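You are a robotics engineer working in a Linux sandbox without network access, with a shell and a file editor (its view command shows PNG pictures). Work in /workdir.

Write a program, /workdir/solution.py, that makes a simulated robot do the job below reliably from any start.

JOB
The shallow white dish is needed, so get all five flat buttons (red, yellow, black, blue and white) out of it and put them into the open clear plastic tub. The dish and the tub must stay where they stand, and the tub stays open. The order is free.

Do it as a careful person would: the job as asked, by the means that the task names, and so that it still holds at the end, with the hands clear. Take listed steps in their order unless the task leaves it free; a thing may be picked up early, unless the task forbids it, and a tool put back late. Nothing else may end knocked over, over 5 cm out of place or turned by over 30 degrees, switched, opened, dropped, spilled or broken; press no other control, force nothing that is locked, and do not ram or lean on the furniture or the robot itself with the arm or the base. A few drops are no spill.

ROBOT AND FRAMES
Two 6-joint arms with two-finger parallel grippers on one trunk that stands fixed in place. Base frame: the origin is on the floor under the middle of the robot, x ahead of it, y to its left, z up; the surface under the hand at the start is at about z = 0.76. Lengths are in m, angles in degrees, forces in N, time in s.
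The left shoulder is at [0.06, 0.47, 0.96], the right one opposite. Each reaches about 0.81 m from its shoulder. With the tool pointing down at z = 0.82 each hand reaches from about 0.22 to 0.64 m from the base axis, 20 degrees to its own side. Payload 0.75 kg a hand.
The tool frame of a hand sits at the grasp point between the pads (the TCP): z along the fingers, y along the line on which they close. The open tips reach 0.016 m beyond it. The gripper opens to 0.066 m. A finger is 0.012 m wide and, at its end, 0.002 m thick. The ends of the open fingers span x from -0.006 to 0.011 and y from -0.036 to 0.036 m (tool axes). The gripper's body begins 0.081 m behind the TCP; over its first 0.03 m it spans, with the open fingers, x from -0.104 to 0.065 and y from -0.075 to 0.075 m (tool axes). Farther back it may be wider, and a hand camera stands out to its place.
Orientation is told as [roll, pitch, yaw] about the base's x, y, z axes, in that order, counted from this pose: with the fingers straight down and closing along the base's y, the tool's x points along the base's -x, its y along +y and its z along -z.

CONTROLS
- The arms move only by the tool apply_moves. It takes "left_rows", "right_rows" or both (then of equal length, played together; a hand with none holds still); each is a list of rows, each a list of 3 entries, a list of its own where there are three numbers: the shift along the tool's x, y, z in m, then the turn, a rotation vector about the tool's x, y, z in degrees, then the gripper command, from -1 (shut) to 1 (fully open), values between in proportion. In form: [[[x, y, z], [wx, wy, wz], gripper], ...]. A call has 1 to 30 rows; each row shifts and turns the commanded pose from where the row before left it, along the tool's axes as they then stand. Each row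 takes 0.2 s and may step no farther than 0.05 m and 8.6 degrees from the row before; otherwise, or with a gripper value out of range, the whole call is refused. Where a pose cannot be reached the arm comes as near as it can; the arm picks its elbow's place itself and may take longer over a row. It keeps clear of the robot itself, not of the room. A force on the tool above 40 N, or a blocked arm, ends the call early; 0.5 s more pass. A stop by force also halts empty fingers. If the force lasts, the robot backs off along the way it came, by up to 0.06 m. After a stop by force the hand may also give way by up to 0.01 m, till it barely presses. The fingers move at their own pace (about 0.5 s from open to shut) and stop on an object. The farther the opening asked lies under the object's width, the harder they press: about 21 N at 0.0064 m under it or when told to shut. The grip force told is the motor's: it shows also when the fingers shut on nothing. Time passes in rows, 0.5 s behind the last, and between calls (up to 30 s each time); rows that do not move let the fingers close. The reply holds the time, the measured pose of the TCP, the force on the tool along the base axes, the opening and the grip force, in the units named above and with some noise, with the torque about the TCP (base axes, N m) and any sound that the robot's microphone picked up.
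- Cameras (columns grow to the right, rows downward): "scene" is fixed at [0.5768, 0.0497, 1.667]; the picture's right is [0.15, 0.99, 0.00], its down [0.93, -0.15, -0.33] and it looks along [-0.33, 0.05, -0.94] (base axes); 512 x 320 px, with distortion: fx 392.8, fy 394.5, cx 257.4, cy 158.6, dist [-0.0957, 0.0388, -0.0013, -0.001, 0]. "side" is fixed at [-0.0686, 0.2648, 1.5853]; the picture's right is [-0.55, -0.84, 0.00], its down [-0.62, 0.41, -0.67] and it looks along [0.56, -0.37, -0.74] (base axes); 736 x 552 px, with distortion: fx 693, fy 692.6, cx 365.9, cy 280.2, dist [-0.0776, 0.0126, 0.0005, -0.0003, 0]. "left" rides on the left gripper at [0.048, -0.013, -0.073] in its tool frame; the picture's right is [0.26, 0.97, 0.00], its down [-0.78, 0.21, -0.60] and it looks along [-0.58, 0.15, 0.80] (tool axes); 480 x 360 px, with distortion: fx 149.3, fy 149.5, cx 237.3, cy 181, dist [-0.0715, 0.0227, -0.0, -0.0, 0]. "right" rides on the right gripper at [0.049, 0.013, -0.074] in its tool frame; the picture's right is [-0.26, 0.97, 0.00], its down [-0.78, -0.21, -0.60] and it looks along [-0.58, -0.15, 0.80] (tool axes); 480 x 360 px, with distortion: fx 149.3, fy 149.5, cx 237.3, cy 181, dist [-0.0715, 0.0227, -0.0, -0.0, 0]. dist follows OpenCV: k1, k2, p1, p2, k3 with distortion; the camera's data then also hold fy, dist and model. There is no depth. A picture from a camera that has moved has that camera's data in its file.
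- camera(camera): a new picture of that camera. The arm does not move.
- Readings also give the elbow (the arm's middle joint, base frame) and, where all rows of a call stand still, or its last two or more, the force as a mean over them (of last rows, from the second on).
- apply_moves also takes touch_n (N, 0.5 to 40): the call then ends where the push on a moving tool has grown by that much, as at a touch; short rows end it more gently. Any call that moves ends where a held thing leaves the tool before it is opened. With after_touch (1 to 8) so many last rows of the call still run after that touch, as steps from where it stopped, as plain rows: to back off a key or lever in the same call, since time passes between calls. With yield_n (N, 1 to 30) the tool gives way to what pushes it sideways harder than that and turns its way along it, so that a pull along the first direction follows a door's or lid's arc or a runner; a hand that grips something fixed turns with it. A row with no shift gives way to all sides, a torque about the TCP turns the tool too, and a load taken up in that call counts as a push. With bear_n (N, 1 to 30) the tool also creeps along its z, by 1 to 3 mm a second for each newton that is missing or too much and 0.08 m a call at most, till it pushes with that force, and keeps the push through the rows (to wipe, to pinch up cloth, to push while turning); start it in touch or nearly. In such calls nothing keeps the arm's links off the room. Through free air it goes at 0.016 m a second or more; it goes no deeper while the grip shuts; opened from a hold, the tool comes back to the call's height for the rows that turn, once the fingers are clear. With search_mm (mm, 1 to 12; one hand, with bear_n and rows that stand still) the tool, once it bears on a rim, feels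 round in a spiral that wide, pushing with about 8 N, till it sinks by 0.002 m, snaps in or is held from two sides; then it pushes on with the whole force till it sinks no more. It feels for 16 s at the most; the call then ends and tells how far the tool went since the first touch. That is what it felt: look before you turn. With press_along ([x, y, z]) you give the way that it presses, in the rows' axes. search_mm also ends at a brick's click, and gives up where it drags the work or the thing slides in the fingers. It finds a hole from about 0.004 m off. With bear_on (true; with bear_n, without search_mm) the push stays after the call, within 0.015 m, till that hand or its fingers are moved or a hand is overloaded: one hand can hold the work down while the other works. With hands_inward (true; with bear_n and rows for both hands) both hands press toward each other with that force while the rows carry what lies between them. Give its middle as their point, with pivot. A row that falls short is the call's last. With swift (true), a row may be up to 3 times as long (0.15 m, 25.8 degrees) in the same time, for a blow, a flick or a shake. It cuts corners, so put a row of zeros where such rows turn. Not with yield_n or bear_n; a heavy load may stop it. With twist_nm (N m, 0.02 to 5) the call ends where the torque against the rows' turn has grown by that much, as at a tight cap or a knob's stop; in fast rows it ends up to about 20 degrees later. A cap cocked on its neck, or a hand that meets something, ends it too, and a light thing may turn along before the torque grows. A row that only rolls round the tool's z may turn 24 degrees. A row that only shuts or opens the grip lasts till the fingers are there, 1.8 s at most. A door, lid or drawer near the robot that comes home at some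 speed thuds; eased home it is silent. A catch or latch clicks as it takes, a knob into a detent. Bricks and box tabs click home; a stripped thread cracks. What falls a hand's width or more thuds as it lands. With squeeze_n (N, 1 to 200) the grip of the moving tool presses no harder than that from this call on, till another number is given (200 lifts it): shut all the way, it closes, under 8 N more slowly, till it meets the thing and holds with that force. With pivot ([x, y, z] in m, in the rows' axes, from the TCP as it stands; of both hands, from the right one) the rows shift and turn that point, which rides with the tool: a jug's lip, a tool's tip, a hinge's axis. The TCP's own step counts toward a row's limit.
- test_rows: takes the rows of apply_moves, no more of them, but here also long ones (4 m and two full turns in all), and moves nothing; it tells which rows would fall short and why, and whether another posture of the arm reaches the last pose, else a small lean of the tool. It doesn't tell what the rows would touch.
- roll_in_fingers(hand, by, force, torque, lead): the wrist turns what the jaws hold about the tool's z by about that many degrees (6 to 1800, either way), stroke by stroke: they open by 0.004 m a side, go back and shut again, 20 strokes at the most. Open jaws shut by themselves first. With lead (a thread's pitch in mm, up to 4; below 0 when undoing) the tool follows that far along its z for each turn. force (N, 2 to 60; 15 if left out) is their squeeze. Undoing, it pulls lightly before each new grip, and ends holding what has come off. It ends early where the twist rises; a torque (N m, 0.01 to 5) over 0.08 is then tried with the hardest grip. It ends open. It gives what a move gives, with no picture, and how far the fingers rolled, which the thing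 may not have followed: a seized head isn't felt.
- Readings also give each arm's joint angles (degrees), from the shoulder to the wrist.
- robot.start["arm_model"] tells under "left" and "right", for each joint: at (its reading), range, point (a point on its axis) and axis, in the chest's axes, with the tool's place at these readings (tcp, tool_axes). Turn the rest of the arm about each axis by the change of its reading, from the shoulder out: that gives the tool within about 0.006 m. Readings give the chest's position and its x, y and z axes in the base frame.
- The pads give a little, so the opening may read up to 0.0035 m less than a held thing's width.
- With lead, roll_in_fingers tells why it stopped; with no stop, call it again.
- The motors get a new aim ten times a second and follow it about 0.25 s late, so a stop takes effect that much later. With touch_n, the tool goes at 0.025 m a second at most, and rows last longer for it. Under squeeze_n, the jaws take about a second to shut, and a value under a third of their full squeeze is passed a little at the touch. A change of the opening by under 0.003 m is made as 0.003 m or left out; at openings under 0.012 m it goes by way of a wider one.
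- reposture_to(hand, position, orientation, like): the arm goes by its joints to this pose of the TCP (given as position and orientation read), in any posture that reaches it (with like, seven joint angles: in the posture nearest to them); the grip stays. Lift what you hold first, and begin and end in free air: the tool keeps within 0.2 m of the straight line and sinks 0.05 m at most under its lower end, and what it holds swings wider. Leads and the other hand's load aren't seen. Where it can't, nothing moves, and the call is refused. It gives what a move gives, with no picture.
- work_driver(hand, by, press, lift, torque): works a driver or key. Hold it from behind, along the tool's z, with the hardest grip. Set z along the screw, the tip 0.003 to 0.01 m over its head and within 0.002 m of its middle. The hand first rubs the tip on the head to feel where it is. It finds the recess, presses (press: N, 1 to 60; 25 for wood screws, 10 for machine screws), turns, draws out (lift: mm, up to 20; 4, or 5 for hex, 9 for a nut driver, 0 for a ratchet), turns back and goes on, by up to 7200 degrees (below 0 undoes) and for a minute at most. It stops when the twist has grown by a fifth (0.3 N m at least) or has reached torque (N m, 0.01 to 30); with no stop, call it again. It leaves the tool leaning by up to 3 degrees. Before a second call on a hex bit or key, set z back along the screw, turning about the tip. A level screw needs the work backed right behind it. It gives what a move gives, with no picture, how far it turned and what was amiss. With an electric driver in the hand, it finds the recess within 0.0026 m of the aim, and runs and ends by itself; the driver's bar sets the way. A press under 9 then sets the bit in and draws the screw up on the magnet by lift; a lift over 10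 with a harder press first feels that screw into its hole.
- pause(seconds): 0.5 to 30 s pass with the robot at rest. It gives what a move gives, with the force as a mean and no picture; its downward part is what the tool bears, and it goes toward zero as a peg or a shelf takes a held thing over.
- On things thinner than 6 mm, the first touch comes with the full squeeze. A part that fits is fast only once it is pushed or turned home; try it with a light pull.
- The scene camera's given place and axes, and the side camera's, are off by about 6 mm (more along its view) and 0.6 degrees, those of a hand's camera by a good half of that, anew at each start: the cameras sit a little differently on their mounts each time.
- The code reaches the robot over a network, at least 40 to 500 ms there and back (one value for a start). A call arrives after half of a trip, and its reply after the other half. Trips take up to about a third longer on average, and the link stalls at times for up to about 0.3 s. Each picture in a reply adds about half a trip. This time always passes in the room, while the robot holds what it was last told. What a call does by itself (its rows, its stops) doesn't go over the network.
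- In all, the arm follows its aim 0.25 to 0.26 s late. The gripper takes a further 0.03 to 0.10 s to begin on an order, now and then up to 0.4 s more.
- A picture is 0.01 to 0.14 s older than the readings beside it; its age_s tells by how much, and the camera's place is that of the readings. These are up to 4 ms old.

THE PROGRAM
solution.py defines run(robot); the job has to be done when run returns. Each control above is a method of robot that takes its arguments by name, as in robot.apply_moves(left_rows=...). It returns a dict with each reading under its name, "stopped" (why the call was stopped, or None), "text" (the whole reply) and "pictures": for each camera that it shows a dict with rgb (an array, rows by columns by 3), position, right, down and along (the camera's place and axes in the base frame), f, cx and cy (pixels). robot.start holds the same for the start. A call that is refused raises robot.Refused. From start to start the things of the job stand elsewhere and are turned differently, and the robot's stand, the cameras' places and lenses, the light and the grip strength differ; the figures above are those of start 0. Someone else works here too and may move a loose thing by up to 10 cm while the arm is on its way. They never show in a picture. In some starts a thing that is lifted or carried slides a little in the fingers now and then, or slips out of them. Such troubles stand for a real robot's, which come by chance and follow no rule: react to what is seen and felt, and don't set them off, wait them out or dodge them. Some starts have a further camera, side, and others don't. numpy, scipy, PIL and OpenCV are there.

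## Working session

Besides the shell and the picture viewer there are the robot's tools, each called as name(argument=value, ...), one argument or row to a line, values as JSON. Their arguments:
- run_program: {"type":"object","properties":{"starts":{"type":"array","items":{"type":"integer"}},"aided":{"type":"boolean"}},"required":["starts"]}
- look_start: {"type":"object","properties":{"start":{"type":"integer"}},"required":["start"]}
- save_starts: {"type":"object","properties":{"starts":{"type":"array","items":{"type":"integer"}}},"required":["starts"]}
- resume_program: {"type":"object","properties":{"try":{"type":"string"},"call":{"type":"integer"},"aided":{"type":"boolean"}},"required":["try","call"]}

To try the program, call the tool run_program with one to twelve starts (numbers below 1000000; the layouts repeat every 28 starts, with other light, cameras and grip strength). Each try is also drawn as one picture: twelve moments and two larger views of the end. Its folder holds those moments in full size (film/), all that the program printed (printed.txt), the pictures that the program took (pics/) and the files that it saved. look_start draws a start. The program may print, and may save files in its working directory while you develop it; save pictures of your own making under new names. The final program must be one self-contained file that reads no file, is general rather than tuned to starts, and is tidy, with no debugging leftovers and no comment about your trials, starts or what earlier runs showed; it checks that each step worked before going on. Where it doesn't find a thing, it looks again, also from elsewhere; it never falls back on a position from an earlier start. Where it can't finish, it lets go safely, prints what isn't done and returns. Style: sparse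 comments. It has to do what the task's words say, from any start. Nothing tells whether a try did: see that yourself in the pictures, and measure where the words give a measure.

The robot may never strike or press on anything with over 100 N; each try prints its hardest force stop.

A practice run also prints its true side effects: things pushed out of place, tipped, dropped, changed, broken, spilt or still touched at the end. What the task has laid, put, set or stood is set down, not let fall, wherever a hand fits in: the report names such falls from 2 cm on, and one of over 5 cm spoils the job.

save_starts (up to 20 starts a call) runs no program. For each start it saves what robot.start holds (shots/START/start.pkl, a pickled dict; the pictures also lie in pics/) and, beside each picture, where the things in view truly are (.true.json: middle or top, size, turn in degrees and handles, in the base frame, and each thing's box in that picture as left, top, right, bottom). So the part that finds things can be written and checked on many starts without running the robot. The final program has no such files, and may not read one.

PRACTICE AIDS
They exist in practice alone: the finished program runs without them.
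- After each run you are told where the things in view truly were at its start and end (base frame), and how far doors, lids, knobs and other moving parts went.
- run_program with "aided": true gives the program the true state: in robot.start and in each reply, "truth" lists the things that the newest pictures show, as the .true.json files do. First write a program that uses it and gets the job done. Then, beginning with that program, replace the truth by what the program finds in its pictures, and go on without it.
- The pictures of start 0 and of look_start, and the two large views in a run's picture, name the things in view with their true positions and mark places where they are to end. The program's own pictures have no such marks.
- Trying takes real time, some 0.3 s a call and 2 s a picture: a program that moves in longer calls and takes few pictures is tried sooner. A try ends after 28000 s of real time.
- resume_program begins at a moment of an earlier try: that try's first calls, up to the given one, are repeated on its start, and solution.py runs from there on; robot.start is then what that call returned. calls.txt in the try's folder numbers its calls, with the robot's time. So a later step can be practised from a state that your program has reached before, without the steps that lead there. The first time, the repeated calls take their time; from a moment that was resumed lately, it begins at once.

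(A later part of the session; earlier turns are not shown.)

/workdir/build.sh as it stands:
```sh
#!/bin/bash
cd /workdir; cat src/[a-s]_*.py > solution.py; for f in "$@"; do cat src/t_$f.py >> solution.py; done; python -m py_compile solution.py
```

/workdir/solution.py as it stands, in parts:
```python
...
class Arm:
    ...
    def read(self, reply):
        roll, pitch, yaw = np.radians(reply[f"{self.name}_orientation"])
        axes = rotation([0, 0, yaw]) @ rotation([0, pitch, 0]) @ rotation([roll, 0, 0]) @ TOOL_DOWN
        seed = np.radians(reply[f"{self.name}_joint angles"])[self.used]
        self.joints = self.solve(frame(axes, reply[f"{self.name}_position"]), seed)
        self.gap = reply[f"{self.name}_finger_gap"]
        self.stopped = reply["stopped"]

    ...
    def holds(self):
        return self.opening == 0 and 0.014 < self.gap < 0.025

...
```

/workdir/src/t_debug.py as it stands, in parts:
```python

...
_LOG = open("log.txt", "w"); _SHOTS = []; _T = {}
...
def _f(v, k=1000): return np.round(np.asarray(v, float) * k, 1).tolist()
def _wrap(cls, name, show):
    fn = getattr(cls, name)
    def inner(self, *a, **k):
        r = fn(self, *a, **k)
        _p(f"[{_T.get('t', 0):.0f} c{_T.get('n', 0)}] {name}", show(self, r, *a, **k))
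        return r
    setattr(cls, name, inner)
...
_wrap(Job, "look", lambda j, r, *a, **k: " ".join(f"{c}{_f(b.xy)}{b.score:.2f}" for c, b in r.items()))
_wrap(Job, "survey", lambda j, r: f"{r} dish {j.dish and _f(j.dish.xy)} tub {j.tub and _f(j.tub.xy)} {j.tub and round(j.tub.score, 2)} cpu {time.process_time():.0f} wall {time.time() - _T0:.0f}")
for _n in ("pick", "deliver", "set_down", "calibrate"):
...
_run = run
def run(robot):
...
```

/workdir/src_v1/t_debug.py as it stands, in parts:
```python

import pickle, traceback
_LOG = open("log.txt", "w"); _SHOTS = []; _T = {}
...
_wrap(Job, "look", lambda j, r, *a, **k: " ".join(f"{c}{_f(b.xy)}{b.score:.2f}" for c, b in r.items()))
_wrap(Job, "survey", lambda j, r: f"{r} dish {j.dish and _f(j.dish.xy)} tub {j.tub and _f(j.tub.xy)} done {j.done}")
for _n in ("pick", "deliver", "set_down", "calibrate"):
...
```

```bash
cd /workdir && python - <<'E'
s=open('src/t_debug.py').read()
i=s.index('for _n in ("pick"'); j=s.index('_run = run')
s=s[:i]+'''for _n in ("pick", "deliver", "set_down", "calibrate"):
    _wrap(Job, _n, lambda j, r, a, *b: f"==== {a.name} {b} -> {r} tub {_f(j.tub.xy)} {j.tub.score:.2f} {j.tub.scale:.3f} done {sorted(j.done)} lying {sorted(j.lying)} holds {a.holds()}")
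_wrap(Job, "search", lambda j, r: f"==== lying {[(c, _f(b.xy)) for c, b in j.lying.items()]} done {sorted(j.done)}")
_wrap(Job, "dismiss", lambda j, r, c: f"==== {c}")
_wrap(Arm, "touch_down", lambda a, r, g: f"{r} at {_f(a.position - g[:3, 3])} F {_T['o'][a.name + '_force']}")
'''+s[j:]
s=s.replace('''f"{r} dish {j.dish and _f(j.dish.xy)} tub {j.tub and _f(j.tub.xy)} done {j.done}"''','''f"{r} dish {j.dish and _f(j.dish.xy)} tub {j.tub and _f(j.tub.xy)} {j.tub and round(j.tub.score, 2)} cpu {time.process_time():.0f} wall {time.time() - _T0:.0f}"''').replace('import pickle, traceback','import pickle, time\n_T0 = time.time()')
open('src/t_debug.py','w').write(s)
E
./build.sh debug && wc -l solution.py
```

```text
996 solution.py
```

run_program(
  starts=[0,7,9,11,2,12],
  aided=true,
)

```text
start 0: the program ran to its end; ended at 794 s after 440 calls; force stops 0; side effects: none; picture: runs/011_start0/film.png
truly, at the start (base frame, m): button middle [0.43, 0.127, 0.766], turned -90.0 degrees; plastic tub middle [0.383, -0.044, 0.818], turned 152.0 degrees; button middle [0.408, 0.143, 0.766], turned -90.0 degrees; button middle [0.452, 0.143, 0.766], turned -90.0 degrees; button middle [0.416, 0.169, 0.766], turned -90.0 degrees; button middle [0.444, 0.169, 0.766], turned -90.0 degrees; button dish middle [0.43, 0.15, 0.772], turned -90.0 degrees; sewing thread middle [0.585, -0.168, 0.76]
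truly, at the end (base frame, m): button middle [0.382, -0.053, 0.773], turned -169.0 degrees; plastic tub middle [0.383, -0.044, 0.818], turned 152.0 degrees; button middle [0.399, -0.012, 0.766], turned -99.0 degrees; button middle [0.343, 0.016, 0.762], turned -110.0 degrees; button middle [0.384, -0.045, 0.766], turned 106.0 degrees; button middle [0.378, -0.048, 0.769], turned 5.0 degrees; button dish middle [0.426, 0.143, 0.772], turned -91.0 degrees; wrist strap middle [0.576, -0.33, 0.762]; charging cable plug middle [0.625, -0.348, 0.763], turned -54.0 degrees
Not done: no black button confirmed in the tub.

start 7: the program ran to its end; ended at 411 s after 217 calls; force stops 0; side effects: none; picture: runs/011_start7/film.png
truly, at the start (base frame, m): button middle [0.43, 0.127, 0.766], turned -90.0 degrees; plastic tub middle [0.305, -0.032, 0.818], turned 55.0 degrees; button middle [0.408, 0.143, 0.766], turned -90.0 degrees; button middle [0.452, 0.143, 0.766], turned -90.0 degrees; button middle [0.416, 0.169, 0.766], turned -90.0 degrees; button middle [0.444, 0.169, 0.766], turned -90.0 degrees; button dish middle [0.43, 0.15, 0.772], turned -90.0 degrees; threaded needle middle [0.541, -0.003, 0.76], turned -9.0 degrees; sewing thread middle [0.585, -0.168, 0.76]
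truly, at the end (base frame, m): button middle [0.304, -0.034, 0.769], turned -98.0 degrees; plastic tub middle [0.305, -0.032, 0.818], turned 55.0 degrees; button middle [0.304, -0.035, 0.766], turned -61.0 degrees; button middle [0.304, -0.033, 0.777], turned -135.0 degrees; button middle [0.306, -0.01, 0.766], turned -135.0 degrees; button middle [0.302, -0.033, 0.773], turned -110.0 degrees; button dish middle [0.445, 0.146, 0.772], turned -90.0 degrees; wrist strap middle [0.576, -0.33, 0.762]; charging cable plug middle [0.625, -0.348, 0.763], turned -54.0 degrees
All buttons are in the tub.

start 9: the program ran to its end; ended at 664 s after 348 calls; force stops 0; side effects: button dish was pushed out of place; button dish was to be left alone; picture: runs/011_start9/film.png
truly, at the start (base frame, m): button middle [0.43, 0.027, 0.766], turned -90.0 degrees; plastic tub middle [0.442, -0.102, 0.818], turned -52.0 degrees; button middle [0.408, 0.043, 0.766], turned -90.0 degrees; button middle [0.452, 0.043, 0.766], turned -90.0 degrees; button middle [0.416, 0.069, 0.766], turned -90.0 degrees; button middle [0.444, 0.069, 0.766], turned -90.0 degrees; button dish middle [0.43, 0.05, 0.772], turned -90.0 degrees
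truly, at the end (base frame, m): button middle [0.448, -0.116, 0.777], turned 129.0 degrees; plastic tub middle [0.444, -0.116, 0.818], turned -60.0 degrees; button middle [0.449, -0.108, 0.769], turned 173.0 degrees; button middle [0.422, -0.117, 0.768], turned -108.0 degrees; button middle [0.442, -0.111, 0.766], turned 138.0 degrees; button middle [0.442, -0.111, 0.773], turned -78.0 degrees; wrist strap middle [0.576, -0.43, 0.762]; sewing thread middle [0.585, -0.268, 0.76]; charging cable plug middle [0.625, -0.448, 0.763], turned -54.0 degrees
All buttons are in the tub.

start 11: the program ran to its end; ended at 420 s after 253 calls; force stops 0; side effects: none; picture: runs/011_start11/film.png
truly, at the start (base frame, m): button middle [0.38, 0.077, 0.766], turned -90.0 degrees; plastic tub middle [0.397, -0.061, 0.818], turned -178.0 degrees; button middle [0.358, 0.093, 0.766], turned -90.0 degrees; button middle [0.402, 0.093, 0.766], turned -90.0 degrees; button middle [0.366, 0.119, 0.766], turned -90.0 degrees; button middle [0.394, 0.119, 0.766], turned -90.0 degrees; button dish middle [0.38, 0.1, 0.772], turned -90.0 degrees; sewing thread middle [0.535, -0.218, 0.76]; pair of shorts middle [0.617, 0.004, 0.766], its own corners [[0.539, 0.137, 0.761], [0.525, 0.141, 0.761], [0.555, -0.221, 0.762], [0.505, -0.098, 0.762]], 56% lying open
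truly, at the end (base frame, m): button middle [0.399, -0.062, 0.777], turned -99.0 degrees; plastic tub middle [0.397, -0.061, 0.818], turned -178.0 degrees; button middle [0.392, -0.037, 0.766], turned -110.0 degrees; button middle [0.395, -0.062, 0.773], turned -98.0 degrees; button middle [0.398, -0.061, 0.769], turned -52.0 degrees; wrist strap middle [0.526, -0.38, 0.762]; charging cable plug middle [0.575, -0.398, 0.763], turned -54.0 degrees; button dish middle [0.39, 0.117, 0.772], turned -90.0 degrees; sewing thread middle [0.535, -0.218, 0.76]; power bank middle [0.611, -0.465, 0.772], turned -101.0 degrees
All buttons are in the tub.

start 2: the program ran to its end; ended at 381 s after 209 calls; force stops 0; side effects: none; picture: runs/011_start2/film.png
truly, at the start (base frame, m): button middle [0.38, 0.077, 0.766], turned -90.0 degrees; plastic tub middle [0.368, -0.209, 0.818], turned 32.0 degrees; button middle [0.358, 0.093, 0.766], turned -90.0 degrees; button middle [0.402, 0.093, 0.766], turned -90.0 degrees; button middle [0.366, 0.119, 0.766], turned -90.0 degrees; button middle [0.394, 0.119, 0.766], turned -90.0 degrees; button dish middle [0.38, 0.1, 0.772], turned -90.0 degrees; sewing thread middle [0.535, -0.218, 0.76]
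truly, at the end (base frame, m): button middle [0.374, -0.203, 0.769], turned -129.0 degrees; plastic tub middle [0.368, -0.209, 0.818], turned 32.0 degrees; button middle [0.368, -0.208, 0.766], turned -118.0 degrees; button middle [0.364, -0.246, 0.766], turned -173.0 degrees; button middle [0.344, -0.226, 0.766], turned -162.0 degrees; button middle [0.365, -0.22, 0.77], turned -149.0 degrees; wrist strap middle [0.526, -0.38, 0.762]; charging cable plug middle [0.575, -0.398, 0.763], turned -54.0 degrees; button dish middle [0.378, 0.094, 0.772], turned -90.0 degrees; sewing thread middle [0.535, -0.218, 0.76]; power bank middle [0.611, -0.465, 0.772], turned -101.0 degrees
All buttons are in the tub.

start 12: the program ran to its end; ended at 551 s after 292 calls; force stops 0; side effects: none; picture: runs/011_start12/film.png
truly, at the start (base frame, m): button middle [0.38, 0.077, 0.766], turned -90.0 degrees; plastic tub middle [0.325, -0.09, 0.818], turned 141.0 degrees; button middle [0.358, 0.093, 0.766], turned -90.0 degrees; button middle [0.402, 0.093, 0.766], turned -90.0 degrees; button middle [0.366, 0.119, 0.766], turned -90.0 degrees; button middle [0.394, 0.119, 0.766], turned -90.0 degrees; button dish middle [0.38, 0.1, 0.772], turned -90.0 degrees; sewing thread middle [0.535, -0.218, 0.76]
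truly, at the end (base frame, m): button middle [0.323, -0.088, 0.769], turned 88.0 degrees; plastic tub middle [0.325, -0.09, 0.818], turned 141.0 degrees; button middle [0.333, -0.095, 0.766], turned -147.0 degrees; button middle [0.325, -0.088, 0.773], turned -137.0 degrees; button middle [0.311, -0.079, 0.766], turned -164.0 degrees; button middle [0.42, 0.085, 0.775], turned 166.0 degrees; wrist strap middle [0.526, -0.38, 0.762]; charging cable plug middle [0.575, -0.398, 0.763], turned -54.0 degrees; sewing thread middle [0.535, -0.218, 0.76]; power bank middle [0.611, -0.465, 0.772], turned -101.0 degrees; button dish middle [0.39, 0.084, 0.772], turned -95.0 degrees
Not done: no white button confirmed in the tub.
```

```bash
cd /workdir && for s in 0 7 9 11 2 12; do echo "== $s"; grep survey runs/011_start$s/log.txt | tail -1 | cut -c1-150; done; grep -E "====|survey|left the|touch_down" runs/011_start9/log.txt | cut -c1-190
```

```text
== 0
[794 c440] survey True dish [441.4, 153.4] tub [399.3, -32.4] 0.77 cpu 155 wall 2283
== 7
[410 c217] survey True dish [447.1, 141.3] tub [309.4, -33.5] 0.85 cpu 76 wall 1049
== 9
[663 c348] survey True dish [469.8, 14.4] tub [443.2, -111.5] 0.7 cpu 116 wall 1903
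== 11
[420 c253] survey True dish [384.6, 107.8] tub [395.4, -66.0] 0.84 cpu 80 wall 1191
== 2
[380 c209] survey True dish [373.9, 102.8] tub [363.3, -201.4] 0.83 cpu 63 wall 1081
== 12
[453 c237] survey True dish [389.4, 82.1] tub [326.7, -91.1] 0.8 cpu 76 wall 1308
[6 c3] survey True dish [426.3, 54.0] tub [441.0, -97.3] 0.64 cpu 2 wall 17
[6 c4] search ==== lying [('yellow', [427.6, 30.9]), ('red', [404.8, 46.6]), ('blue', [412.9, 73.0]), ('black', [449.0, 46.9])] done []
[28 c14] survey True dish [426.3, 54.0] tub [442.4, -99.4] 0.69 cpu 5 wall 75
[28 c14] calibrate ==== left ('blue', np.float64(0.0)) -> True tub [442.4, -99.4] 0.69 0.997 done [] lying ['black', 'blue', 'red', 'white', 'yellow'] holds False
[46 c23] touch_down True at [-0.4, -1.1, 1.5] F [10.0, -10.8, -3.1]
[49 c25] pick ==== left ('blue',) -> True tub [442.4, -99.4] 0.69 0.997 done [] lying ['black', 'red', 'white', 'yellow'] holds True
[61 c30] touch_down True at [-0.8, 1.5, -0.4] F [-7.1, 12.7, 0.5]
[65 c33] set_down ==== left (array([0.298, 0.   ]),) -> None tub [442.4, -99.4] 0.69 0.997 done [] lying ['black', 'blue', 'red', 'white', 'yellow'] holds False
[69 c35] survey True dish [426.6, 53.5] tub [441.0, -97.6] 0.67 cpu 11 wall 202
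[94 c47] survey True dish [426.6, 53.6] tub [441.0, -97.5] 0.62 cpu 15 wall 266
[94 c47] calibrate ==== right ('blue', np.float64(0.0)) -> True tub [441.0, -97.5] 0.62 1.006 done [] lying ['black', 'blue', 'red', 'white', 'yellow'] holds False
[109 c56] touch_down True at [1.2, 1.8, 1.3] F [2.6, 6.6, 1.0]
[112 c58] pick ==== right ('blue',) -> True tub [441.0, -97.5] 0.62 1.006 done [] lying ['black', 'red', 'white', 'yellow'] holds True
[122 c64] deliver ==== right () -> None tub [439.6, -95.2] 0.70 1.026 done ['blue'] lying ['black', 'red', 'white', 'yellow'] holds False
[126 c66] survey True dish [426.5, 53.6] tub [441.1, -97.5] 0.64 cpu 18 wall 361
[148 c79] touch_down True at [0.7, 0.0, 0.7] F [-5.5, 6.9, -1.7]
[152 c81] pick ==== left ('red',) -> True tub [441.1, -97.5] 0.64 1.006 done ['blue'] lying ['black', 'white', 'yellow'] holds True
[162 c86] touch_down True at [-1.7, 0.7, 0.8] F [-4.2, 8.6, -2.3]
[166 c89] set_down ==== left (array([0.298, 0.002]),) -> None tub [441.1, -97.5] 0.64 1.006 done ['blue'] lying ['black', 'red', 'white', 'yellow'] holds False
[170 c91] survey True dish [426.7, 53.2] tub [442.4, -99.5] 0.69 cpu 26 wall 491
[189 c102] touch_down True at [1.9, -2.6, 0.1] F [-3.5, -5.9, -1.4]
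[192 c104] pick ==== right ('red',) -> True tub [442.4, -99.5] 0.69 0.997 done ['blue'] lying ['black', 'white', 'yellow'] holds True
[202 c110] deliver ==== right () -> None tub [439.8, -95.5] 0.84 1.007 done ['blue', 'red'] lying ['black', 'white', 'yellow'] holds False
[206 c112] survey True dish [426.7, 53.2] tub [440.9, -97.4] 0.63 cpu 31 wall 592
[212 c114] dismiss ==== white
[212 c114] pick ==== left ('white',) -> False tub [440.9, -97.4] 0.63 1.002 done ['blue', 'red'] lying ['black', 'yellow'] holds False
[216 c116] survey True dish [426.7, 53.3] tub [441.5, -98.0] 0.62 cpu 33 wall 615
[216 c118] search ==== lying [('yellow', [428.4, 30.6]), ('black', [448.8, 46.3]), ('white', [445.3, 63.9])] done ['blue', 'red']
[239 c129] touch_down True at [4.6, -3.8, 4.1] F [-5.7, 6.0, 2.9]
[243 c131] pick ==== left ('yellow',) -> False tub [441.5, -98.0] 0.62 1.008 done ['blue', 'red'] lying ['black', 'white', 'yellow'] holds False
[248 c133] survey True dish [426.7, 53.3] tub [441.2, -97.9] 0.67 cpu 40 wall 685
[276 c146] touch_down True at [4.7, -1.9, 0.2] F [7.4, -7.9, -0.8]
[279 c148] pick ==== left ('black',) -> True tub [441.2, -97.9] 0.67 1.005 done ['blue', 'red'] lying ['white', 'yellow'] holds True
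[286 c151] move l to [296.0, 0.0, 780.0] yaw -83 lean 0 err [-0.4, 1.3, -1.6] rot [0.4, 0.2, -0.2] gap 0.0 F [-1.7, 2.7, 0.5]  stopped in row 4 (left hand): the held thing left the tool; the
[286 c151] touch_down False at [-0.4, 1.3, 2.4] F [-1.7, 2.7, 0.5]
[288 c153] set_down ==== left (array([0.296, 0.   ]),) -> None tub [441.2, -97.9] 0.67 1.005 done ['blue', 'red'] lying ['black', 'white', 'yellow'] holds False
[293 c155] survey True dish [430.7, 53.1] tub [442.3, -99.4] 0.65 cpu 50 wall 806
[310 c164] touch_down True at [1.9, 0.3, 0.0] F [-0.4, -1.0, -1.3]
[314 c166] pick ==== right ('black',) -> True tub [442.3, -99.4] 0.65 0.996 done ['blue', 'red'] lying ['white', 'yellow'] holds True
[324 c172] deliver ==== right () -> None tub [439.8, -95.5] 0.81 1.008 done ['black', 'blue', 'red'] lying ['white', 'yellow'] holds False
[328 c174] survey True dish [430.7, 53.1] tub [440.9, -97.5] 0.63 cpu 55 wall 918
[347 c183] touch_down True at [1.3, -2.3, -0.6] F [-8.3, 10.5, 10.2]
[350 c185] pick ==== left ('white',) -> True tub [440.9, -97.5] 0.63 1.006 done ['black', 'blue', 'red'] lying ['yellow'] holds True
[363 c190] touch_down True at [-1.8, 1.4, -0.9] F [2.8, -5.7, -2.8]
[367 c193] set_down ==== left (array([0.298, 0.002]),) -> None tub [440.9, -97.5] 0.63 1.006 done ['black', 'blue', 'red'] lying ['white', 'yellow'] holds False
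[371 c195] survey True dish [438.6, 46.8] tub [441.1, -97.6] 0.58 cpu 63 wall 1063
[388 c204] touch_down True at [-0.1, -2.1, -0.0] F [-5.0, -9.6, -2.3]
[391 c206] pick ==== right ('white',) -> True tub [441.1, -97.6] 0.58 1.006 done ['black', 'blue', 'red'] lying ['yellow'] holds True
[402 c212] deliver ==== right () -> None tub [439.4, -95.5] 0.80 1.003 done ['black', 'blue', 'red', 'white'] lying ['yellow'] holds False
[406 c214] survey True dish [438.5, 46.8] tub [442.5, -99.4] 0.66 cpu 68 wall 1167
[423 c223] touch_down True at [2.6, 0.8, 3.4] F [-0.7, 1.5, 0.4]
[426 c225] pick ==== left ('yellow',) -> False tub [442.5, -99.4] 0.66 0.997 done ['black', 'blue', 'red', 'white'] lying ['yellow'] holds False
[430 c227] survey True dish [441.9, 43.6] tub [440.7, -97.3] 0.69 cpu 72 wall 1236
[448 c236] touch_down True at [0.1, 0.8, 1.0] F [2.8, -1.9, 3.3]
[451 c238] pick ==== left ('yellow',) -> False tub [440.7, -97.3] 0.69 1.005 done ['black', 'blue', 'red', 'white'] lying ['yellow'] holds False
[455 c240] survey True dish [439.8, 34.7] tub [440.7, -97.0] 0.57 cpu 77 wall 1298
[486 c257] touch_down True at [-1.1, 0.3, 1.2] F [4.7, -7.4, -7.5]
[490 c259] pick ==== left ('yellow',) -> False tub [440.7, -97.0] 0.57 1.004 done ['black', 'blue', 'red', 'white'] lying ['yellow'] holds False
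[494 c261] survey True dish [449.1, 32.7] tub [442.1, -101.1] 0.63 cpu 88 wall 1417
[513 c270] touch_down True at [-0.9, 0.8, 0.7] F [6.3, -7.2, -1.8]
[517 c272] pick ==== left ('yellow',) -> False tub [442.1, -101.1] 0.63 1.007 done ['black', 'blue', 'red', 'white'] lying ['yellow'] holds False
[521 c274] survey True dish [461.8, 25.9] tub [442.1, -102.7] 0.68 cpu 93 wall 1475
[539 c283] touch_down True at [-0.5, 1.2, 0.9] F [8.2, -12.0, -2.1]
[543 c285] pick ==== left ('yellow',) -> False tub [442.1, -102.7] 0.68 1.007 done ['black', 'blue', 'red', 'white'] lying ['yellow'] holds False
[547 c287] survey True dish [469.3, 14.5] tub [443.3, -111.0] 0.7 cpu 98 wall 1542
[564 c296] touch_down True at [0.9, 1.6, 0.9] F [15.2, -12.8, -3.1]
[568 c298] pick ==== left ('yellow',) -> True tub [443.3, -111.0] 0.70 1.006 done ['black', 'blue', 'red', 'white'] lying [] holds True
[579 c303] touch_down True at [0.0, 0.5, 6.6] F [-3.5, 8.0, -2.1]
[583 c306] set_down ==== left (array([0.296, 0.   ]),) -> None tub [443.3, -111.0] 0.70 1.006 done ['black', 'blue', 'red', 'white'] lying ['yellow'] holds False
[587 c308] survey True dish [469.7, 14.4] tub [443.4, -111.6] 0.69 cpu 105 wall 1680
[596 c312] dismiss ==== yellow
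[596 c312] pick ==== right ('yellow',) -> False tub [443.4, -111.6] 0.69 1.007 done ['black', 'blue', 'red', 'white'] lying [] holds False
[600 c314] survey True dish [469.7, 14.4] tub [443.3, -111.4] 0.63 cpu 107 wall 1715
[600 c315] search ==== lying [('yellow', [318.8, -76.4])] done ['black', 'blue', 'red', 'white']
[617 c324] touch_down True at [-2.2, -5.4, 1.7] F [8.1, 15.9, -5.8]
[620 c326] pick ==== right ('yellow',) -> False tub [443.3, -111.4] 0.63 1.008 done ['black', 'blue', 'red', 'white'] lying ['yellow'] holds False
[624 c328] survey True dish [469.7, 14.4] tub [443.4, -111.5] 0.71 cpu 111 wall 1781
[644 c338] touch_down True at [-1.1, 0.1, -1.5] F [-4.0, -9.2, 1.6]
[647 c340] pick ==== right ('yellow',) -> True tub [443.4, -111.5] 0.71 1.004 done ['black', 'blue', 'red', 'white'] lying [] holds True
[660 c346] deliver ==== right () -> None tub [442.2, -110.2] 0.80 0.990 done ['black', 'blue', 'red', 'white', 'yellow'] lying [] holds False
[663 c348] survey True dish [469.8, 14.4] tub [443.2, -111.5] 0.7 cpu 116 wall 1903
```

View /workdir/runs/011_start9/film.png

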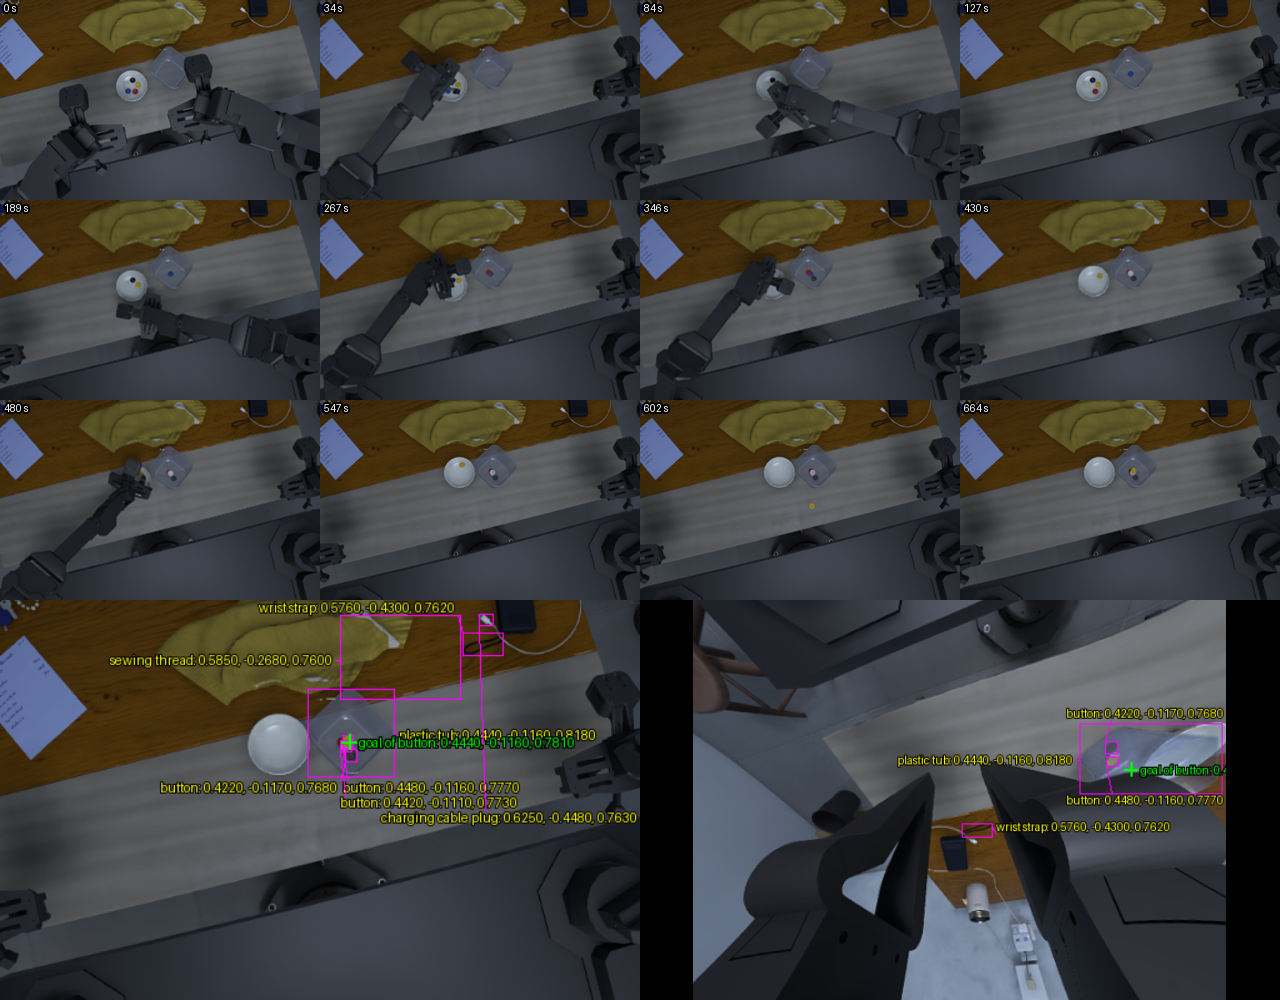

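```bash
cd /workdir && awk '/c118\] search/,/c148\] pick/' runs/011_start9/log.txt | grep -v " shot " | cut -c1-175; echo ...; awk '/c174\] survey/,/c185\] pick/' runs/011_start9/log.txt | grep -v " shot " | cut -c1-175
```

```text
[216 c118] search ==== lying [('yellow', [428.4, 30.6]), ('black', [448.8, 46.3]), ('white', [445.3, 63.9])] done ['blue', 'red']
[224 c119] move l to [429.2, 33.7, 927.0] yaw -105 lean 20 err [-4.7, 2.2, -6.2] rot [0.7, 0.7, 0.0] gap 36.5 F [-13.0, 13.2, -1.3]  
[224 c120] calibrate l n35 j [-0.0, -0.1, 0.2, -0.1, 0.5, -0.5] s [-1.1, 0.3, 0.5, 2.3, -0.3, -3.6] [-0.2, -0.3, 0.0] rms 0.40
[224 c120] look white[440.6, 71.9]0.64 yellow[428.2, 30.8]0.97 black[449.3, 46.2]0.98
[228 c121] move l to [429.0, 33.9, 826.1] yaw -105 lean 20 err [3.1, -4.2, -0.1] rot [0.2, -0.2, -0.3] gap 36.5 F [4.9, -4.6, 3.9]  
[228 c122] calibrate l n38 j [-0.0, -0.0, 0.2, -0.0, 0.3, -0.5] s [-1.1, 1.0, 0.8, 2.5, -0.8, -3.6] [-0.3, -0.3, 0.0] rms 0.38
[228 c122] look white[441.0, 71.9]0.69 yellow[428.1, 30.7]0.95 black[449.6, 46.2]0.97
[231 c123] move l to [428.9, 33.7, 794.1] yaw -105 lean 20 err [-0.4, 0.1, -12.1] rot [0.5, 0.5, -0.0] gap 36.5 F [2.8, -4.2, 5.1]  
[231 c124] calibrate l n41 j [-0.0, -0.0, 0.2, -0.1, 0.3, -0.5] s [-1.2, 1.0, 1.0, 2.4, -0.9, -3.6] [-0.3, -0.3, 0.0] rms 0.43
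[231 c124] look white[441.2, 72.2]0.72 black[449.3, 47.2]0.81 yellow[428.6, 29.2]0.91
[234 c125] move l to [429.4, 32.3, 794.1] yaw -105 lean 20 err [1.1, 0.1, -6.9] rot [0.6, 0.3, 0.0] gap 36.5 F [-11.2, 8.9, -1.9]  
[234 c126] calibrate l n44 j [0.0, -0.0, 0.2, -0.1, 0.3, -0.5] s [-1.2, 1.0, 1.0, 2.4, -0.8, -3.6] [-0.3, -0.3, 0.0] rms 0.43
[234 c126] look white[441.2, 72.2]0.71 yellow[428.3, 29.5]0.91 black[449.6, 46.2]0.92
[236 c127] move l to [429.4, 33.8, 784.8] yaw -105 lean 20 err [3.2, -3.8, 1.7] rot [-0.2, -0.3, 0.3] gap 36.5 F [11.6, -12.4, -1.8]  
[238 c128] grip l gap 36.5 at [434.2, 29.0, 787.1] 0.0 F [-8.7, 8.9, 3.5] {'rows': 6, 'bear_n': 2} 
[239 c129] touch_down True at [4.6, -3.8, 4.1] F [-5.7, 6.0, 2.9]
[241 c130] grip l gap 0.0 at [432.9, 28.3, 785.1] 16.6 F [-7.2, 6.5, 3.5] {} 
[243 c131] grip l gap 35.9 at [433.2, 28.0, 785.1] 0.1 F [8.1, -7.6, 0.5] {} 
[243 c131] pick ==== left ('yellow',) -> False tub [441.5, -98.0] 0.62 1.008 done ['blue', 'red'] lying ['black', 'white', 'yellow'] holds False
[248 c132] move l to [280.0, 400.0, 1000.0] yaw 0 lean 0 err [2.7, -0.1, 1.9] rot [0.1, -0.2, -0.3] gap 35.9 F [11.0, -4.5, 2.6]  
[248 c133] survey True dish [426.7, 53.3] tub [441.2, -97.9] 0.67 cpu 40 wall 685
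[254 c134] move l to [449.6, 47.8, 927.0] yaw 75 lean 10 err [-2.4, 0.8, -17.6] rot [1.2, 1.6, -0.1] gap 27.9 F [-22.3, 21.4, -4.5]  
[254 c135] look yellow[442.1, 24.1]0.94 black[449.2, 46.4]0.98
[256 c136] move l to [449.6, 47.9, 825.8] yaw 75 lean 10 err [-5.5, 0.1, -14.7] rot [0.8, 1.3, -0.3] gap 27.9 F [5.1, -3.8, 4.8]  
[256 c137] calibrate l n45 j [0.0, -0.0, 0.2, -0.1, 0.3, -0.5] s [-1.4, 1.0, 1.0, 2.3, -0.7, -3.6] [-0.3, -0.3, 0.0] rms 0.43
[256 c137] look white[439.9, 72.5]0.74 black[448.9, 46.4]0.90 yellow[442.3, 24.1]0.96
[259 c138] move l to [449.3, 48.0, 793.8] yaw 75 lean 10 err [-3.6, -0.2, -10.9] rot [0.7, 0.9, -0.1] gap 27.7 F [2.8, -3.3, 8.9]  
[259 c139] calibrate l n46 j [0.0, -0.0, 0.2, -0.1, 0.3, -0.5] s [-1.5, 1.0, 0.9, 2.3, -0.7, -3.6] [-0.3, -0.3, 0.0] rms 0.43
[259 c139] look white[441.2, 72.3]0.56 yellow[442.8, 23.8]0.93 black[450.6, 45.1]0.94
[267 c140] move l to [450.6, 47.5, 826.0] yaw -90 lean 15 err [-5.5, 3.0, -20.5] rot [1.5, 1.3, 0.0] gap 27.9 F [12.0, -11.1, -5.5]  
[267 c141] calibrate l n47 j [0.0, -0.0, 0.2, -0.1, 0.3, -0.5] s [-1.3, 0.7, 1.2, 2.5, -0.5, -3.6] [-0.2, -0.3, 0.0] rms 0.43
[267 c141] look white[440.9, 71.9]0.59 yellow[442.5, 23.4]0.92 black[449.1, 47.4]0.95
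[270 c142] move l to [449.1, 49.8, 794.0] yaw -90 lean 15 err [0.3, 0.1, -0.0] rot [-0.1, -0.2, -0.1] gap 27.9 F [4.4, -4.3, 5.4]  
[270 c143] calibrate l n49 j [0.0, -0.0, 0.2, -0.1, 0.3, -0.5] s [-1.3, 0.7, 1.2, 2.5, -0.5, -3.6] [-0.2, -0.3, 0.0] rms 0.42
[270 c143] look white[441.0, 72.3]0.61 yellow[442.1, 23.3]0.81 black[449.2, 47.5]0.90
[273 c144] move l to [449.2, 50.9, 784.9] yaw -90 lean 15 err [2.2, -1.1, -1.4] rot [-0.0, 0.1, 0.1] gap 27.9 F [-12.3, 12.3, 4.0]  
[275 c145] grip l gap 27.9 at [453.6, 48.3, 781.1] 0.0 F [-14.7, 14.5, 7.2] {'rows': 6, 'bear_n': 2} 
[276 c146] touch_down True at [4.7, -1.9, 0.2] F [7.4, -7.9, -0.8]
[278 c147] grip l gap 20.3 at [453.7, 48.1, 781.3] 24.2 F [0.0, 0.3, 0.1] {} 
[279 c148] move l to [453.7, 48.1, 825.0] yaw -90 lean 15 err [-0.8, 0.9, -2.4] rot [0.4, 0.3, 0.2] gap 20.3 F [0.2, -1.4, -8.0]  
[279 c148] calibrate l n49 j [0.0, -0.0, 0.2, -0.1, 0.3, -0.5] s [-1.3, 0.7, 1.3, 2.5, -0.5, -3.6] [-0.2, -0.3, 0.0] rms 0.42
[279 c148] pick ==== left ('black',) -> True tub [441.2, -97.9] 0.67 1.005 done ['blue', 'red'] lying ['white', 'yellow'] holds True
...
[328 c174] survey True dish [430.7, 53.1] tub [440.9, -97.5] 0.63 cpu 55 wall 918
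[335 c175] move l to [445.2, 72.0, 927.0] yaw -128 lean 0 err [2.8, 2.8, -2.4] rot [0.4, -0.1, 0.4] gap 35.9 F [-17.0, 16.5, -2.8]  
[335 c176] look white[444.1, 71.6]0.58 yellow[446.4, 24.7]0.98
[337 c177] move l to [444.1, 71.6, 825.0] yaw -128 lean 0 err [3.9, -2.1, -0.3] rot [0.2, -0.3, -0.3] gap 35.9 F [3.7, -3.5, 4.7]  
[337 c178] calibrate l n50 j [0.0, -0.0, 0.2, -0.1, 0.3, -0.5] s [-1.6, 0.7, 1.4, 2.4, -0.6, -3.7] [-0.2, -0.3, 0.0] rms 0.43
[337 c178] look white[444.8, 71.6]0.67
[341 c179] move l to [444.8, 71.6, 793.0] yaw -128 lean 0 err [-0.4, -0.5, -12.1] rot [0.8, 0.7, 0.2] gap 35.9 F [2.9, -1.5, 4.4]  
[341 c180] calibrate l n51 j [0.0, 0.0, 0.2, -0.1, 0.3, -0.5] s [-1.6, 0.7, 1.4, 2.4, -0.6, -3.7] [-0.2, -0.3, 0.0] rms 0.42
[341 c180] look white[445.1, 71.6]0.60
[344 c181] move l to [445.1, 71.6, 784.0] yaw -128 lean 0 err [-0.5, -0.6, -4.5] rot [0.5, 0.4, 0.2] gap 35.3 F [12.9, -13.5, 4.3]  
[346 c182] grip l gap 36.7 at [446.3, 69.3, 779.4] 1.4 F [-1.2, -0.5, 9.5] {'rows': 6, 'bear_n': 2} 
[347 c183] touch_down True at [1.3, -2.3, -0.6] F [-8.3, 10.5, 10.2]
[349 c184] grip l gap 20.5 at [446.2, 69.1, 779.4] 23.5 F [-8.1, 10.1, 9.7] {} 
[350 c185] move l to [446.2, 69.1, 825.0] yaw -127 lean 0 err [-4.8, 4.3, -20.7] rot [1.7, 1.6, -0.1] gap 20.5 F [-3.1, 2.8, -7.4]  
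[350 c185] calibrate l n51 j [0.0, -0.0, 0.2, -0.1, 0.3, -0.5] s [-1.6, 0.7, 1.5, 2.4, -0.6, -3.6] [-0.2, -0.3, 0.0] rms 0.42
[350 c185] pick ==== left ('white',) -> True tub [440.9, -97.5] 0.63 1.006 done ['black', 'blue', 'red'] lying ['yellow'] holds True
```

```bash
cd /workdir && awk '/c214\] survey/,/c272\] pick/' runs/011_start9/log.txt | grep -v -E " shot |calibrate l" | cut -c1-175; head -c 1500 runs/011_start9/calls.txt
```

```text
[406 c214] survey True dish [438.5, 46.8] tub [442.5, -99.4] 0.66 cpu 68 wall 1167
[411 c215] move l to [452.7, 21.9, 927.0] yaw -60 lean 25 err [-3.7, -1.5, -0.9] rot [0.3, -0.1, -0.1] gap 27.6 F [-15.1, 16.3, -3.2]  
[411 c216] look yellow[454.1, 18.1]0.98
[414 c217] move l to [452.1, 21.6, 826.0] yaw -60 lean 25 err [3.9, -1.3, 0.1] rot [-0.1, -0.5, -0.4] gap 27.6 F [3.7, -4.7, 5.6]  
[414 c218] look yellow[454.0, 18.2]0.93
[416 c219] move l to [452.0, 21.6, 794.0] yaw -60 lean 25 err [1.2, 2.0, -6.2] rot [0.5, -0.1, -0.2] gap 27.6 F [4.0, -3.7, 5.3]  
[416 c220] look yellow[454.1, 17.9]0.86
[420 c221] move l to [450.7, 23.8, 784.3] yaw -60 lean 30 err [1.6, -0.1, -2.4] rot [0.2, -0.0, -0.1] gap 27.6 F [9.3, -10.1, -6.5]  
[422 c222] grip l gap 27.6 at [454.3, 23.1, 784.0] 0.0 F [-10.5, 9.5, 1.7] {'rows': 6, 'bear_n': 2} 
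[423 c223] touch_down True at [2.6, 0.8, 3.4] F [-0.7, 1.5, 0.4]
[424 c224] grip l gap 0.0 at [454.6, 22.4, 785.1] 18.4 F [0.3, -0.8, 2.3] {} 
[426 c225] grip l gap 27.9 at [454.6, 22.7, 784.8] 0.1 F [2.3, -2.3, 0.4] {} 
[426 c225] pick ==== left ('yellow',) -> False tub [442.5, -99.4] 0.66 0.997 done ['black', 'blue', 'red', 'white'] lying ['yellow'] holds False
[430 c226] move l to [280.0, 400.0, 1000.0] yaw 0 lean 0 err [-1.1, -0.7, 3.6] rot [-0.2, -0.9, 0.1] gap 27.9 F [10.7, -4.8, 2.7]  
[430 c227] survey True dish [441.9, 43.6] tub [440.7, -97.3] 0.69 cpu 72 wall 1236
[436 c228] move l to [454.0, 19.5, 927.0] yaw -60 lean 35 err [1.3, 2.8, -8.5] rot [0.7, 0.5, 0.3] gap 31.0 F [-12.8, 13.4, 0.7]  
[436 c229] look yellow[458.6, 17.1]0.97
[438 c230] move l to [455.8, 22.0, 825.5] yaw -60 lean 35 err [2.7, 1.5, -4.1] rot [0.4, 0.5, 0.0] gap 31.0 F [1.9, -3.4, 6.1]  
[438 c231] look yellow[458.4, 17.5]0.92
[442 c232] move l to [455.6, 22.4, 793.5] yaw -60 lean 35 err [1.6, 1.4, -7.9] rot [0.5, 0.2, 0.4] gap 35.9 F [4.4, -3.6, 5.2]  
[442 c233] look yellow[458.6, 17.3]0.83
[445 c234] move l to [454.7, 24.2, 783.8] yaw -60 lean 35 err [0.4, -0.4, -1.6] rot [0.0, -0.1, -0.3] gap 35.9 F [6.0, -5.8, 1.2]  
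[447 c235] grip l gap 35.9 at [455.7, 23.1, 781.6] 0.0 F [-11.4, 13.7, 7.6] {'rows': 6, 'bear_n': 2} 
[448 c236] touch_down True at [0.1, 0.8, 1.0] F [2.8, -1.9, 3.3]
[450 c237] grip l gap 0.0 at [457.6, 24.6, 782.6] 18.9 F [1.9, -0.8, 3.9] {} 
[451 c238] grip l gap 35.9 at [457.2, 24.5, 782.3] 0.0 F [-1.9, 1.1, 5.1] {} 
[451 c238] pick ==== left ('yellow',) -> False tub [440.7, -97.3] 0.69 1.005 done ['black', 'blue', 'red', 'white'] lying ['yellow'] holds False
[455 c239] move l to [280.0, 400.0, 1000.0] yaw 0 lean 0 err [-1.7, -0.8, 1.5] rot [-0.1, -0.3, 0.4] gap 35.9 F [11.7, -4.5, 2.4]  
[455 c240] survey True dish [439.8, 34.7] tub [440.7, -97.0] 0.57 cpu 77 wall 1298
[461 c241] move l to [451.3, 12.4, 927.0] yaw -38 lean 40 err [-0.6, 4.3, -13.7] rot [0.6, 1.3, 0.2] gap 27.9 F [-10.4, 15.1, 0.9]  
[461 c242] look yellow[464.5, 12.3]0.96
[463 c243] move l to [459.3, 16.2, 825.1] yaw -38 lean 40 err [1.7, -1.1, -4.9] rot [0.4, 0.0, -0.2] gap 27.9 F [1.8, -3.7, 4.6]  
[463 c244] look yellow[464.2, 12.7]0.91
[467 c245] move l to [459.1, 16.7, 793.1] yaw -38 lean 40 err [0.2, 2.9, -10.3] rot [0.8, 0.2, 0.2] gap 27.9 F [2.1, -4.3, 3.5]  
[467 c246] look yellow[465.7, 12.4]0.79
[470 c247] move l to [460.5, 16.4, 793.1] yaw -38 lean 40 err [-2.0, 3.3, -11.1] rot [0.7, 0.7, 0.0] gap 27.9 F [-1.2, 3.0, -7.4]  
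[470 c248] look yellow[466.8, 12.1]0.75
[473 c249] move l to [461.6, 16.1, 793.1] yaw -38 lean 40 err [2.6, 0.2, -2.3] rot [0.1, 0.2, 0.2] gap 27.9 F [1.9, -0.1, -7.2]  
[473 c250] look yellow[463.6, 13.4]0.86
[477 c251] move l to [458.4, 17.3, 793.1] yaw -38 lean 40 err [4.5, -2.3, 3.3] rot [-0.7, -0.5, 0.1] gap 27.9 F [11.5, -14.6, -9.4]  
[477 c252] look yellow[464.2, 13.3]0.89
[480 c253] move l to [459.0, 17.3, 793.1] yaw -38 lean 40 err [0.5, 0.1, 0.6] rot [-0.0, -0.1, 0.1] gap 27.9 F [10.3, -12.6, -10.7]  
[480 c254] look yellow[464.1, 13.3]0.87
[483 c255] move l to [456.9, 18.8, 783.2] yaw -38 lean 40 err [1.4, -1.3, 2.3] rot [-0.2, -0.3, -0.2] gap 27.9 F [1.9, -3.8, 3.8]  
[485 c256] grip l gap 28.1 at [457.6, 17.6, 781.2] 0.1 F [-9.1, 12.8, 8.9] {'rows': 6, 'bear_n': 2} 
[486 c257] touch_down True at [-1.1, 0.3, 1.2] F [4.7, -7.4, -7.5]
[488 c258] grip l gap 0.0 at [458.2, 18.2, 781.9] 19.4 F [6.0, -8.7, -4.7] {} 
[490 c259] grip l gap 27.9 at [456.2, 17.1, 781.3] 0.1 F [-1.4, 1.2, 0.0] {} 
[490 c259] pick ==== left ('yellow',) -> False tub [440.7, -97.0] 0.57 1.004 done ['black', 'blue', 'red', 'white'] lying ['yellow'] holds False
[494 c260] move l to [280.0, 400.0, 1000.0] yaw 0 lean 0 err [-2.5, 1.5, 7.0] rot [-1.0, -2.3, 0.3] gap 27.9 F [11.6, -4.4, 2.5]  
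[494 c261] survey True dish [449.1, 32.7] tub [442.1, -101.1] 0.63 cpu 88 wall 1417
[501 c262] move l to [468.9, 14.7, 927.0] yaw -38 lean 35 err [-4.0, 3.2, -6.1] rot [0.5, -0.2, -0.0] gap 31.0 F [-12.5, 16.4, -1.2]  
[501 c263] look yellow[474.4, 12.3]0.97
[503 c264] move l to [469.9, 15.7, 825.5] yaw -38 lean 35 err [0.9, -2.9, 2.7] rot [-0.2, -0.4, -0.3] gap 31.0 F [3.4, -4.7, 5.7]  
[503 c265] look yellow[474.4, 12.2]0.94
[506 c266] move l to [469.9, 15.6, 793.5] yaw -38 lean 35 err [1.1, 0.4, -0.9] rot [-0.1, 0.0, 0.1] gap 31.0 F [2.6, -3.9, 5.0]  
[506 c267] look yellow[473.9, 12.4]0.90
[510 c268] move l to [467.6, 17.3, 783.8] yaw -38 lean 35 err [0.6, -0.3, -0.5] rot [0.2, -0.1, -0.1] gap 31.0 F [3.8, -3.7, 4.5]  
[512 c269] grip l gap 31.2 at [468.2, 16.6, 781.1] 0.2 F [-10.7, 12.7, 10.5] {'rows': 6, 'bear_n': 2} 
[513 c270] touch_down True at [-0.9, 0.8, 0.7] F [6.3, -7.2, -1.8]
[515 c271] grip l gap 0.0 at [468.7, 16.9, 781.6] 19.1 F [4.0, -6.4, -2.1] {} 
[517 c272] grip l gap 31.0 at [468.7, 17.4, 781.6] 0.1 F [1.7, -1.5, 2.0] {} 
[517 c272] pick ==== left ('yellow',) -> False tub [442.1, -101.1] 0.63 1.007 done ['black', 'blue', 'red', 'white'] lying ['yellow'] holds False
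1 2.7 s apply_moves
2 5.5 s apply_moves
3 5.8 s camera
4 7.5 s camera
5 12.9 s apply_moves
6 13.2 s camera
7 16.3 s apply_moves
8 16.5 s camera
9 21.2 s apply_moves
10 21.5 s camera
11 24.5 s apply_moves
12 24.9 s camera
13 28.3 s apply_moves
14 28.6 s camera
15 33.6 s apply_moves
16 33.9 s camera
17 36.9 s apply_moves
18 37.2 s camera
19 39.8 s apply_moves
20 40.1 s camera
21 42.5 s apply_moves
22 44.5 s apply_moves
23 45.5 s apply_moves
24 47.1 s apply_moves
25 48.8 s apply_moves
26 54.7 s apply_moves
27 56.1 s apply_moves
28 57.9 s apply_moves
29 59.8 s apply_moves
30 60.9 s apply_moves
31 63.1 s apply_moves
32 64.7 s apply_moves
33 65.0 s camera
34 69.1 s apply_moves
35 69.5 s camera
36 75.8 s apply_moves
37 76.1 s camera
38 79.1 s apply_moves
39 79.4 s camera
40 84.0 s apply_moves
41 84.3 s camera
42 87.3 s apply_moves
43 87.6 s camera
44 90.0 s apply_moves
45 90.3 s camera
46 93.8 s apply_moves
47 94.1 s camera
48 98.8 s apply_moves
49 99.1 s camera
50 101.7 s apply_moves
51 102.0 s camera
52 104.0 s apply_moves
53 104.2 s camera
54 106.1 s apply_moves
55 108.1 s apply_moves
56 109.1 s apply_moves
57 110.7 s apply_moves
58 112.4 s apply_moves
59 115.2 s apply_moves
60 115.5 s camera
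61 118.8 s apply_moves
62 120.4 s apply_moves
63 122.5 s apply_moves
64 122.8 s camera
65 126.3 s apply_moves
66 126.6 s camera
67 132.1 s apply_moves
68 132.4 s camera
69 134.9 s apply_moves
70 135.2 s camera
71 137.7 s apply_moves
72 137.9 s camera
73 140.2 s apply_moves
74 140.5 s camera
```

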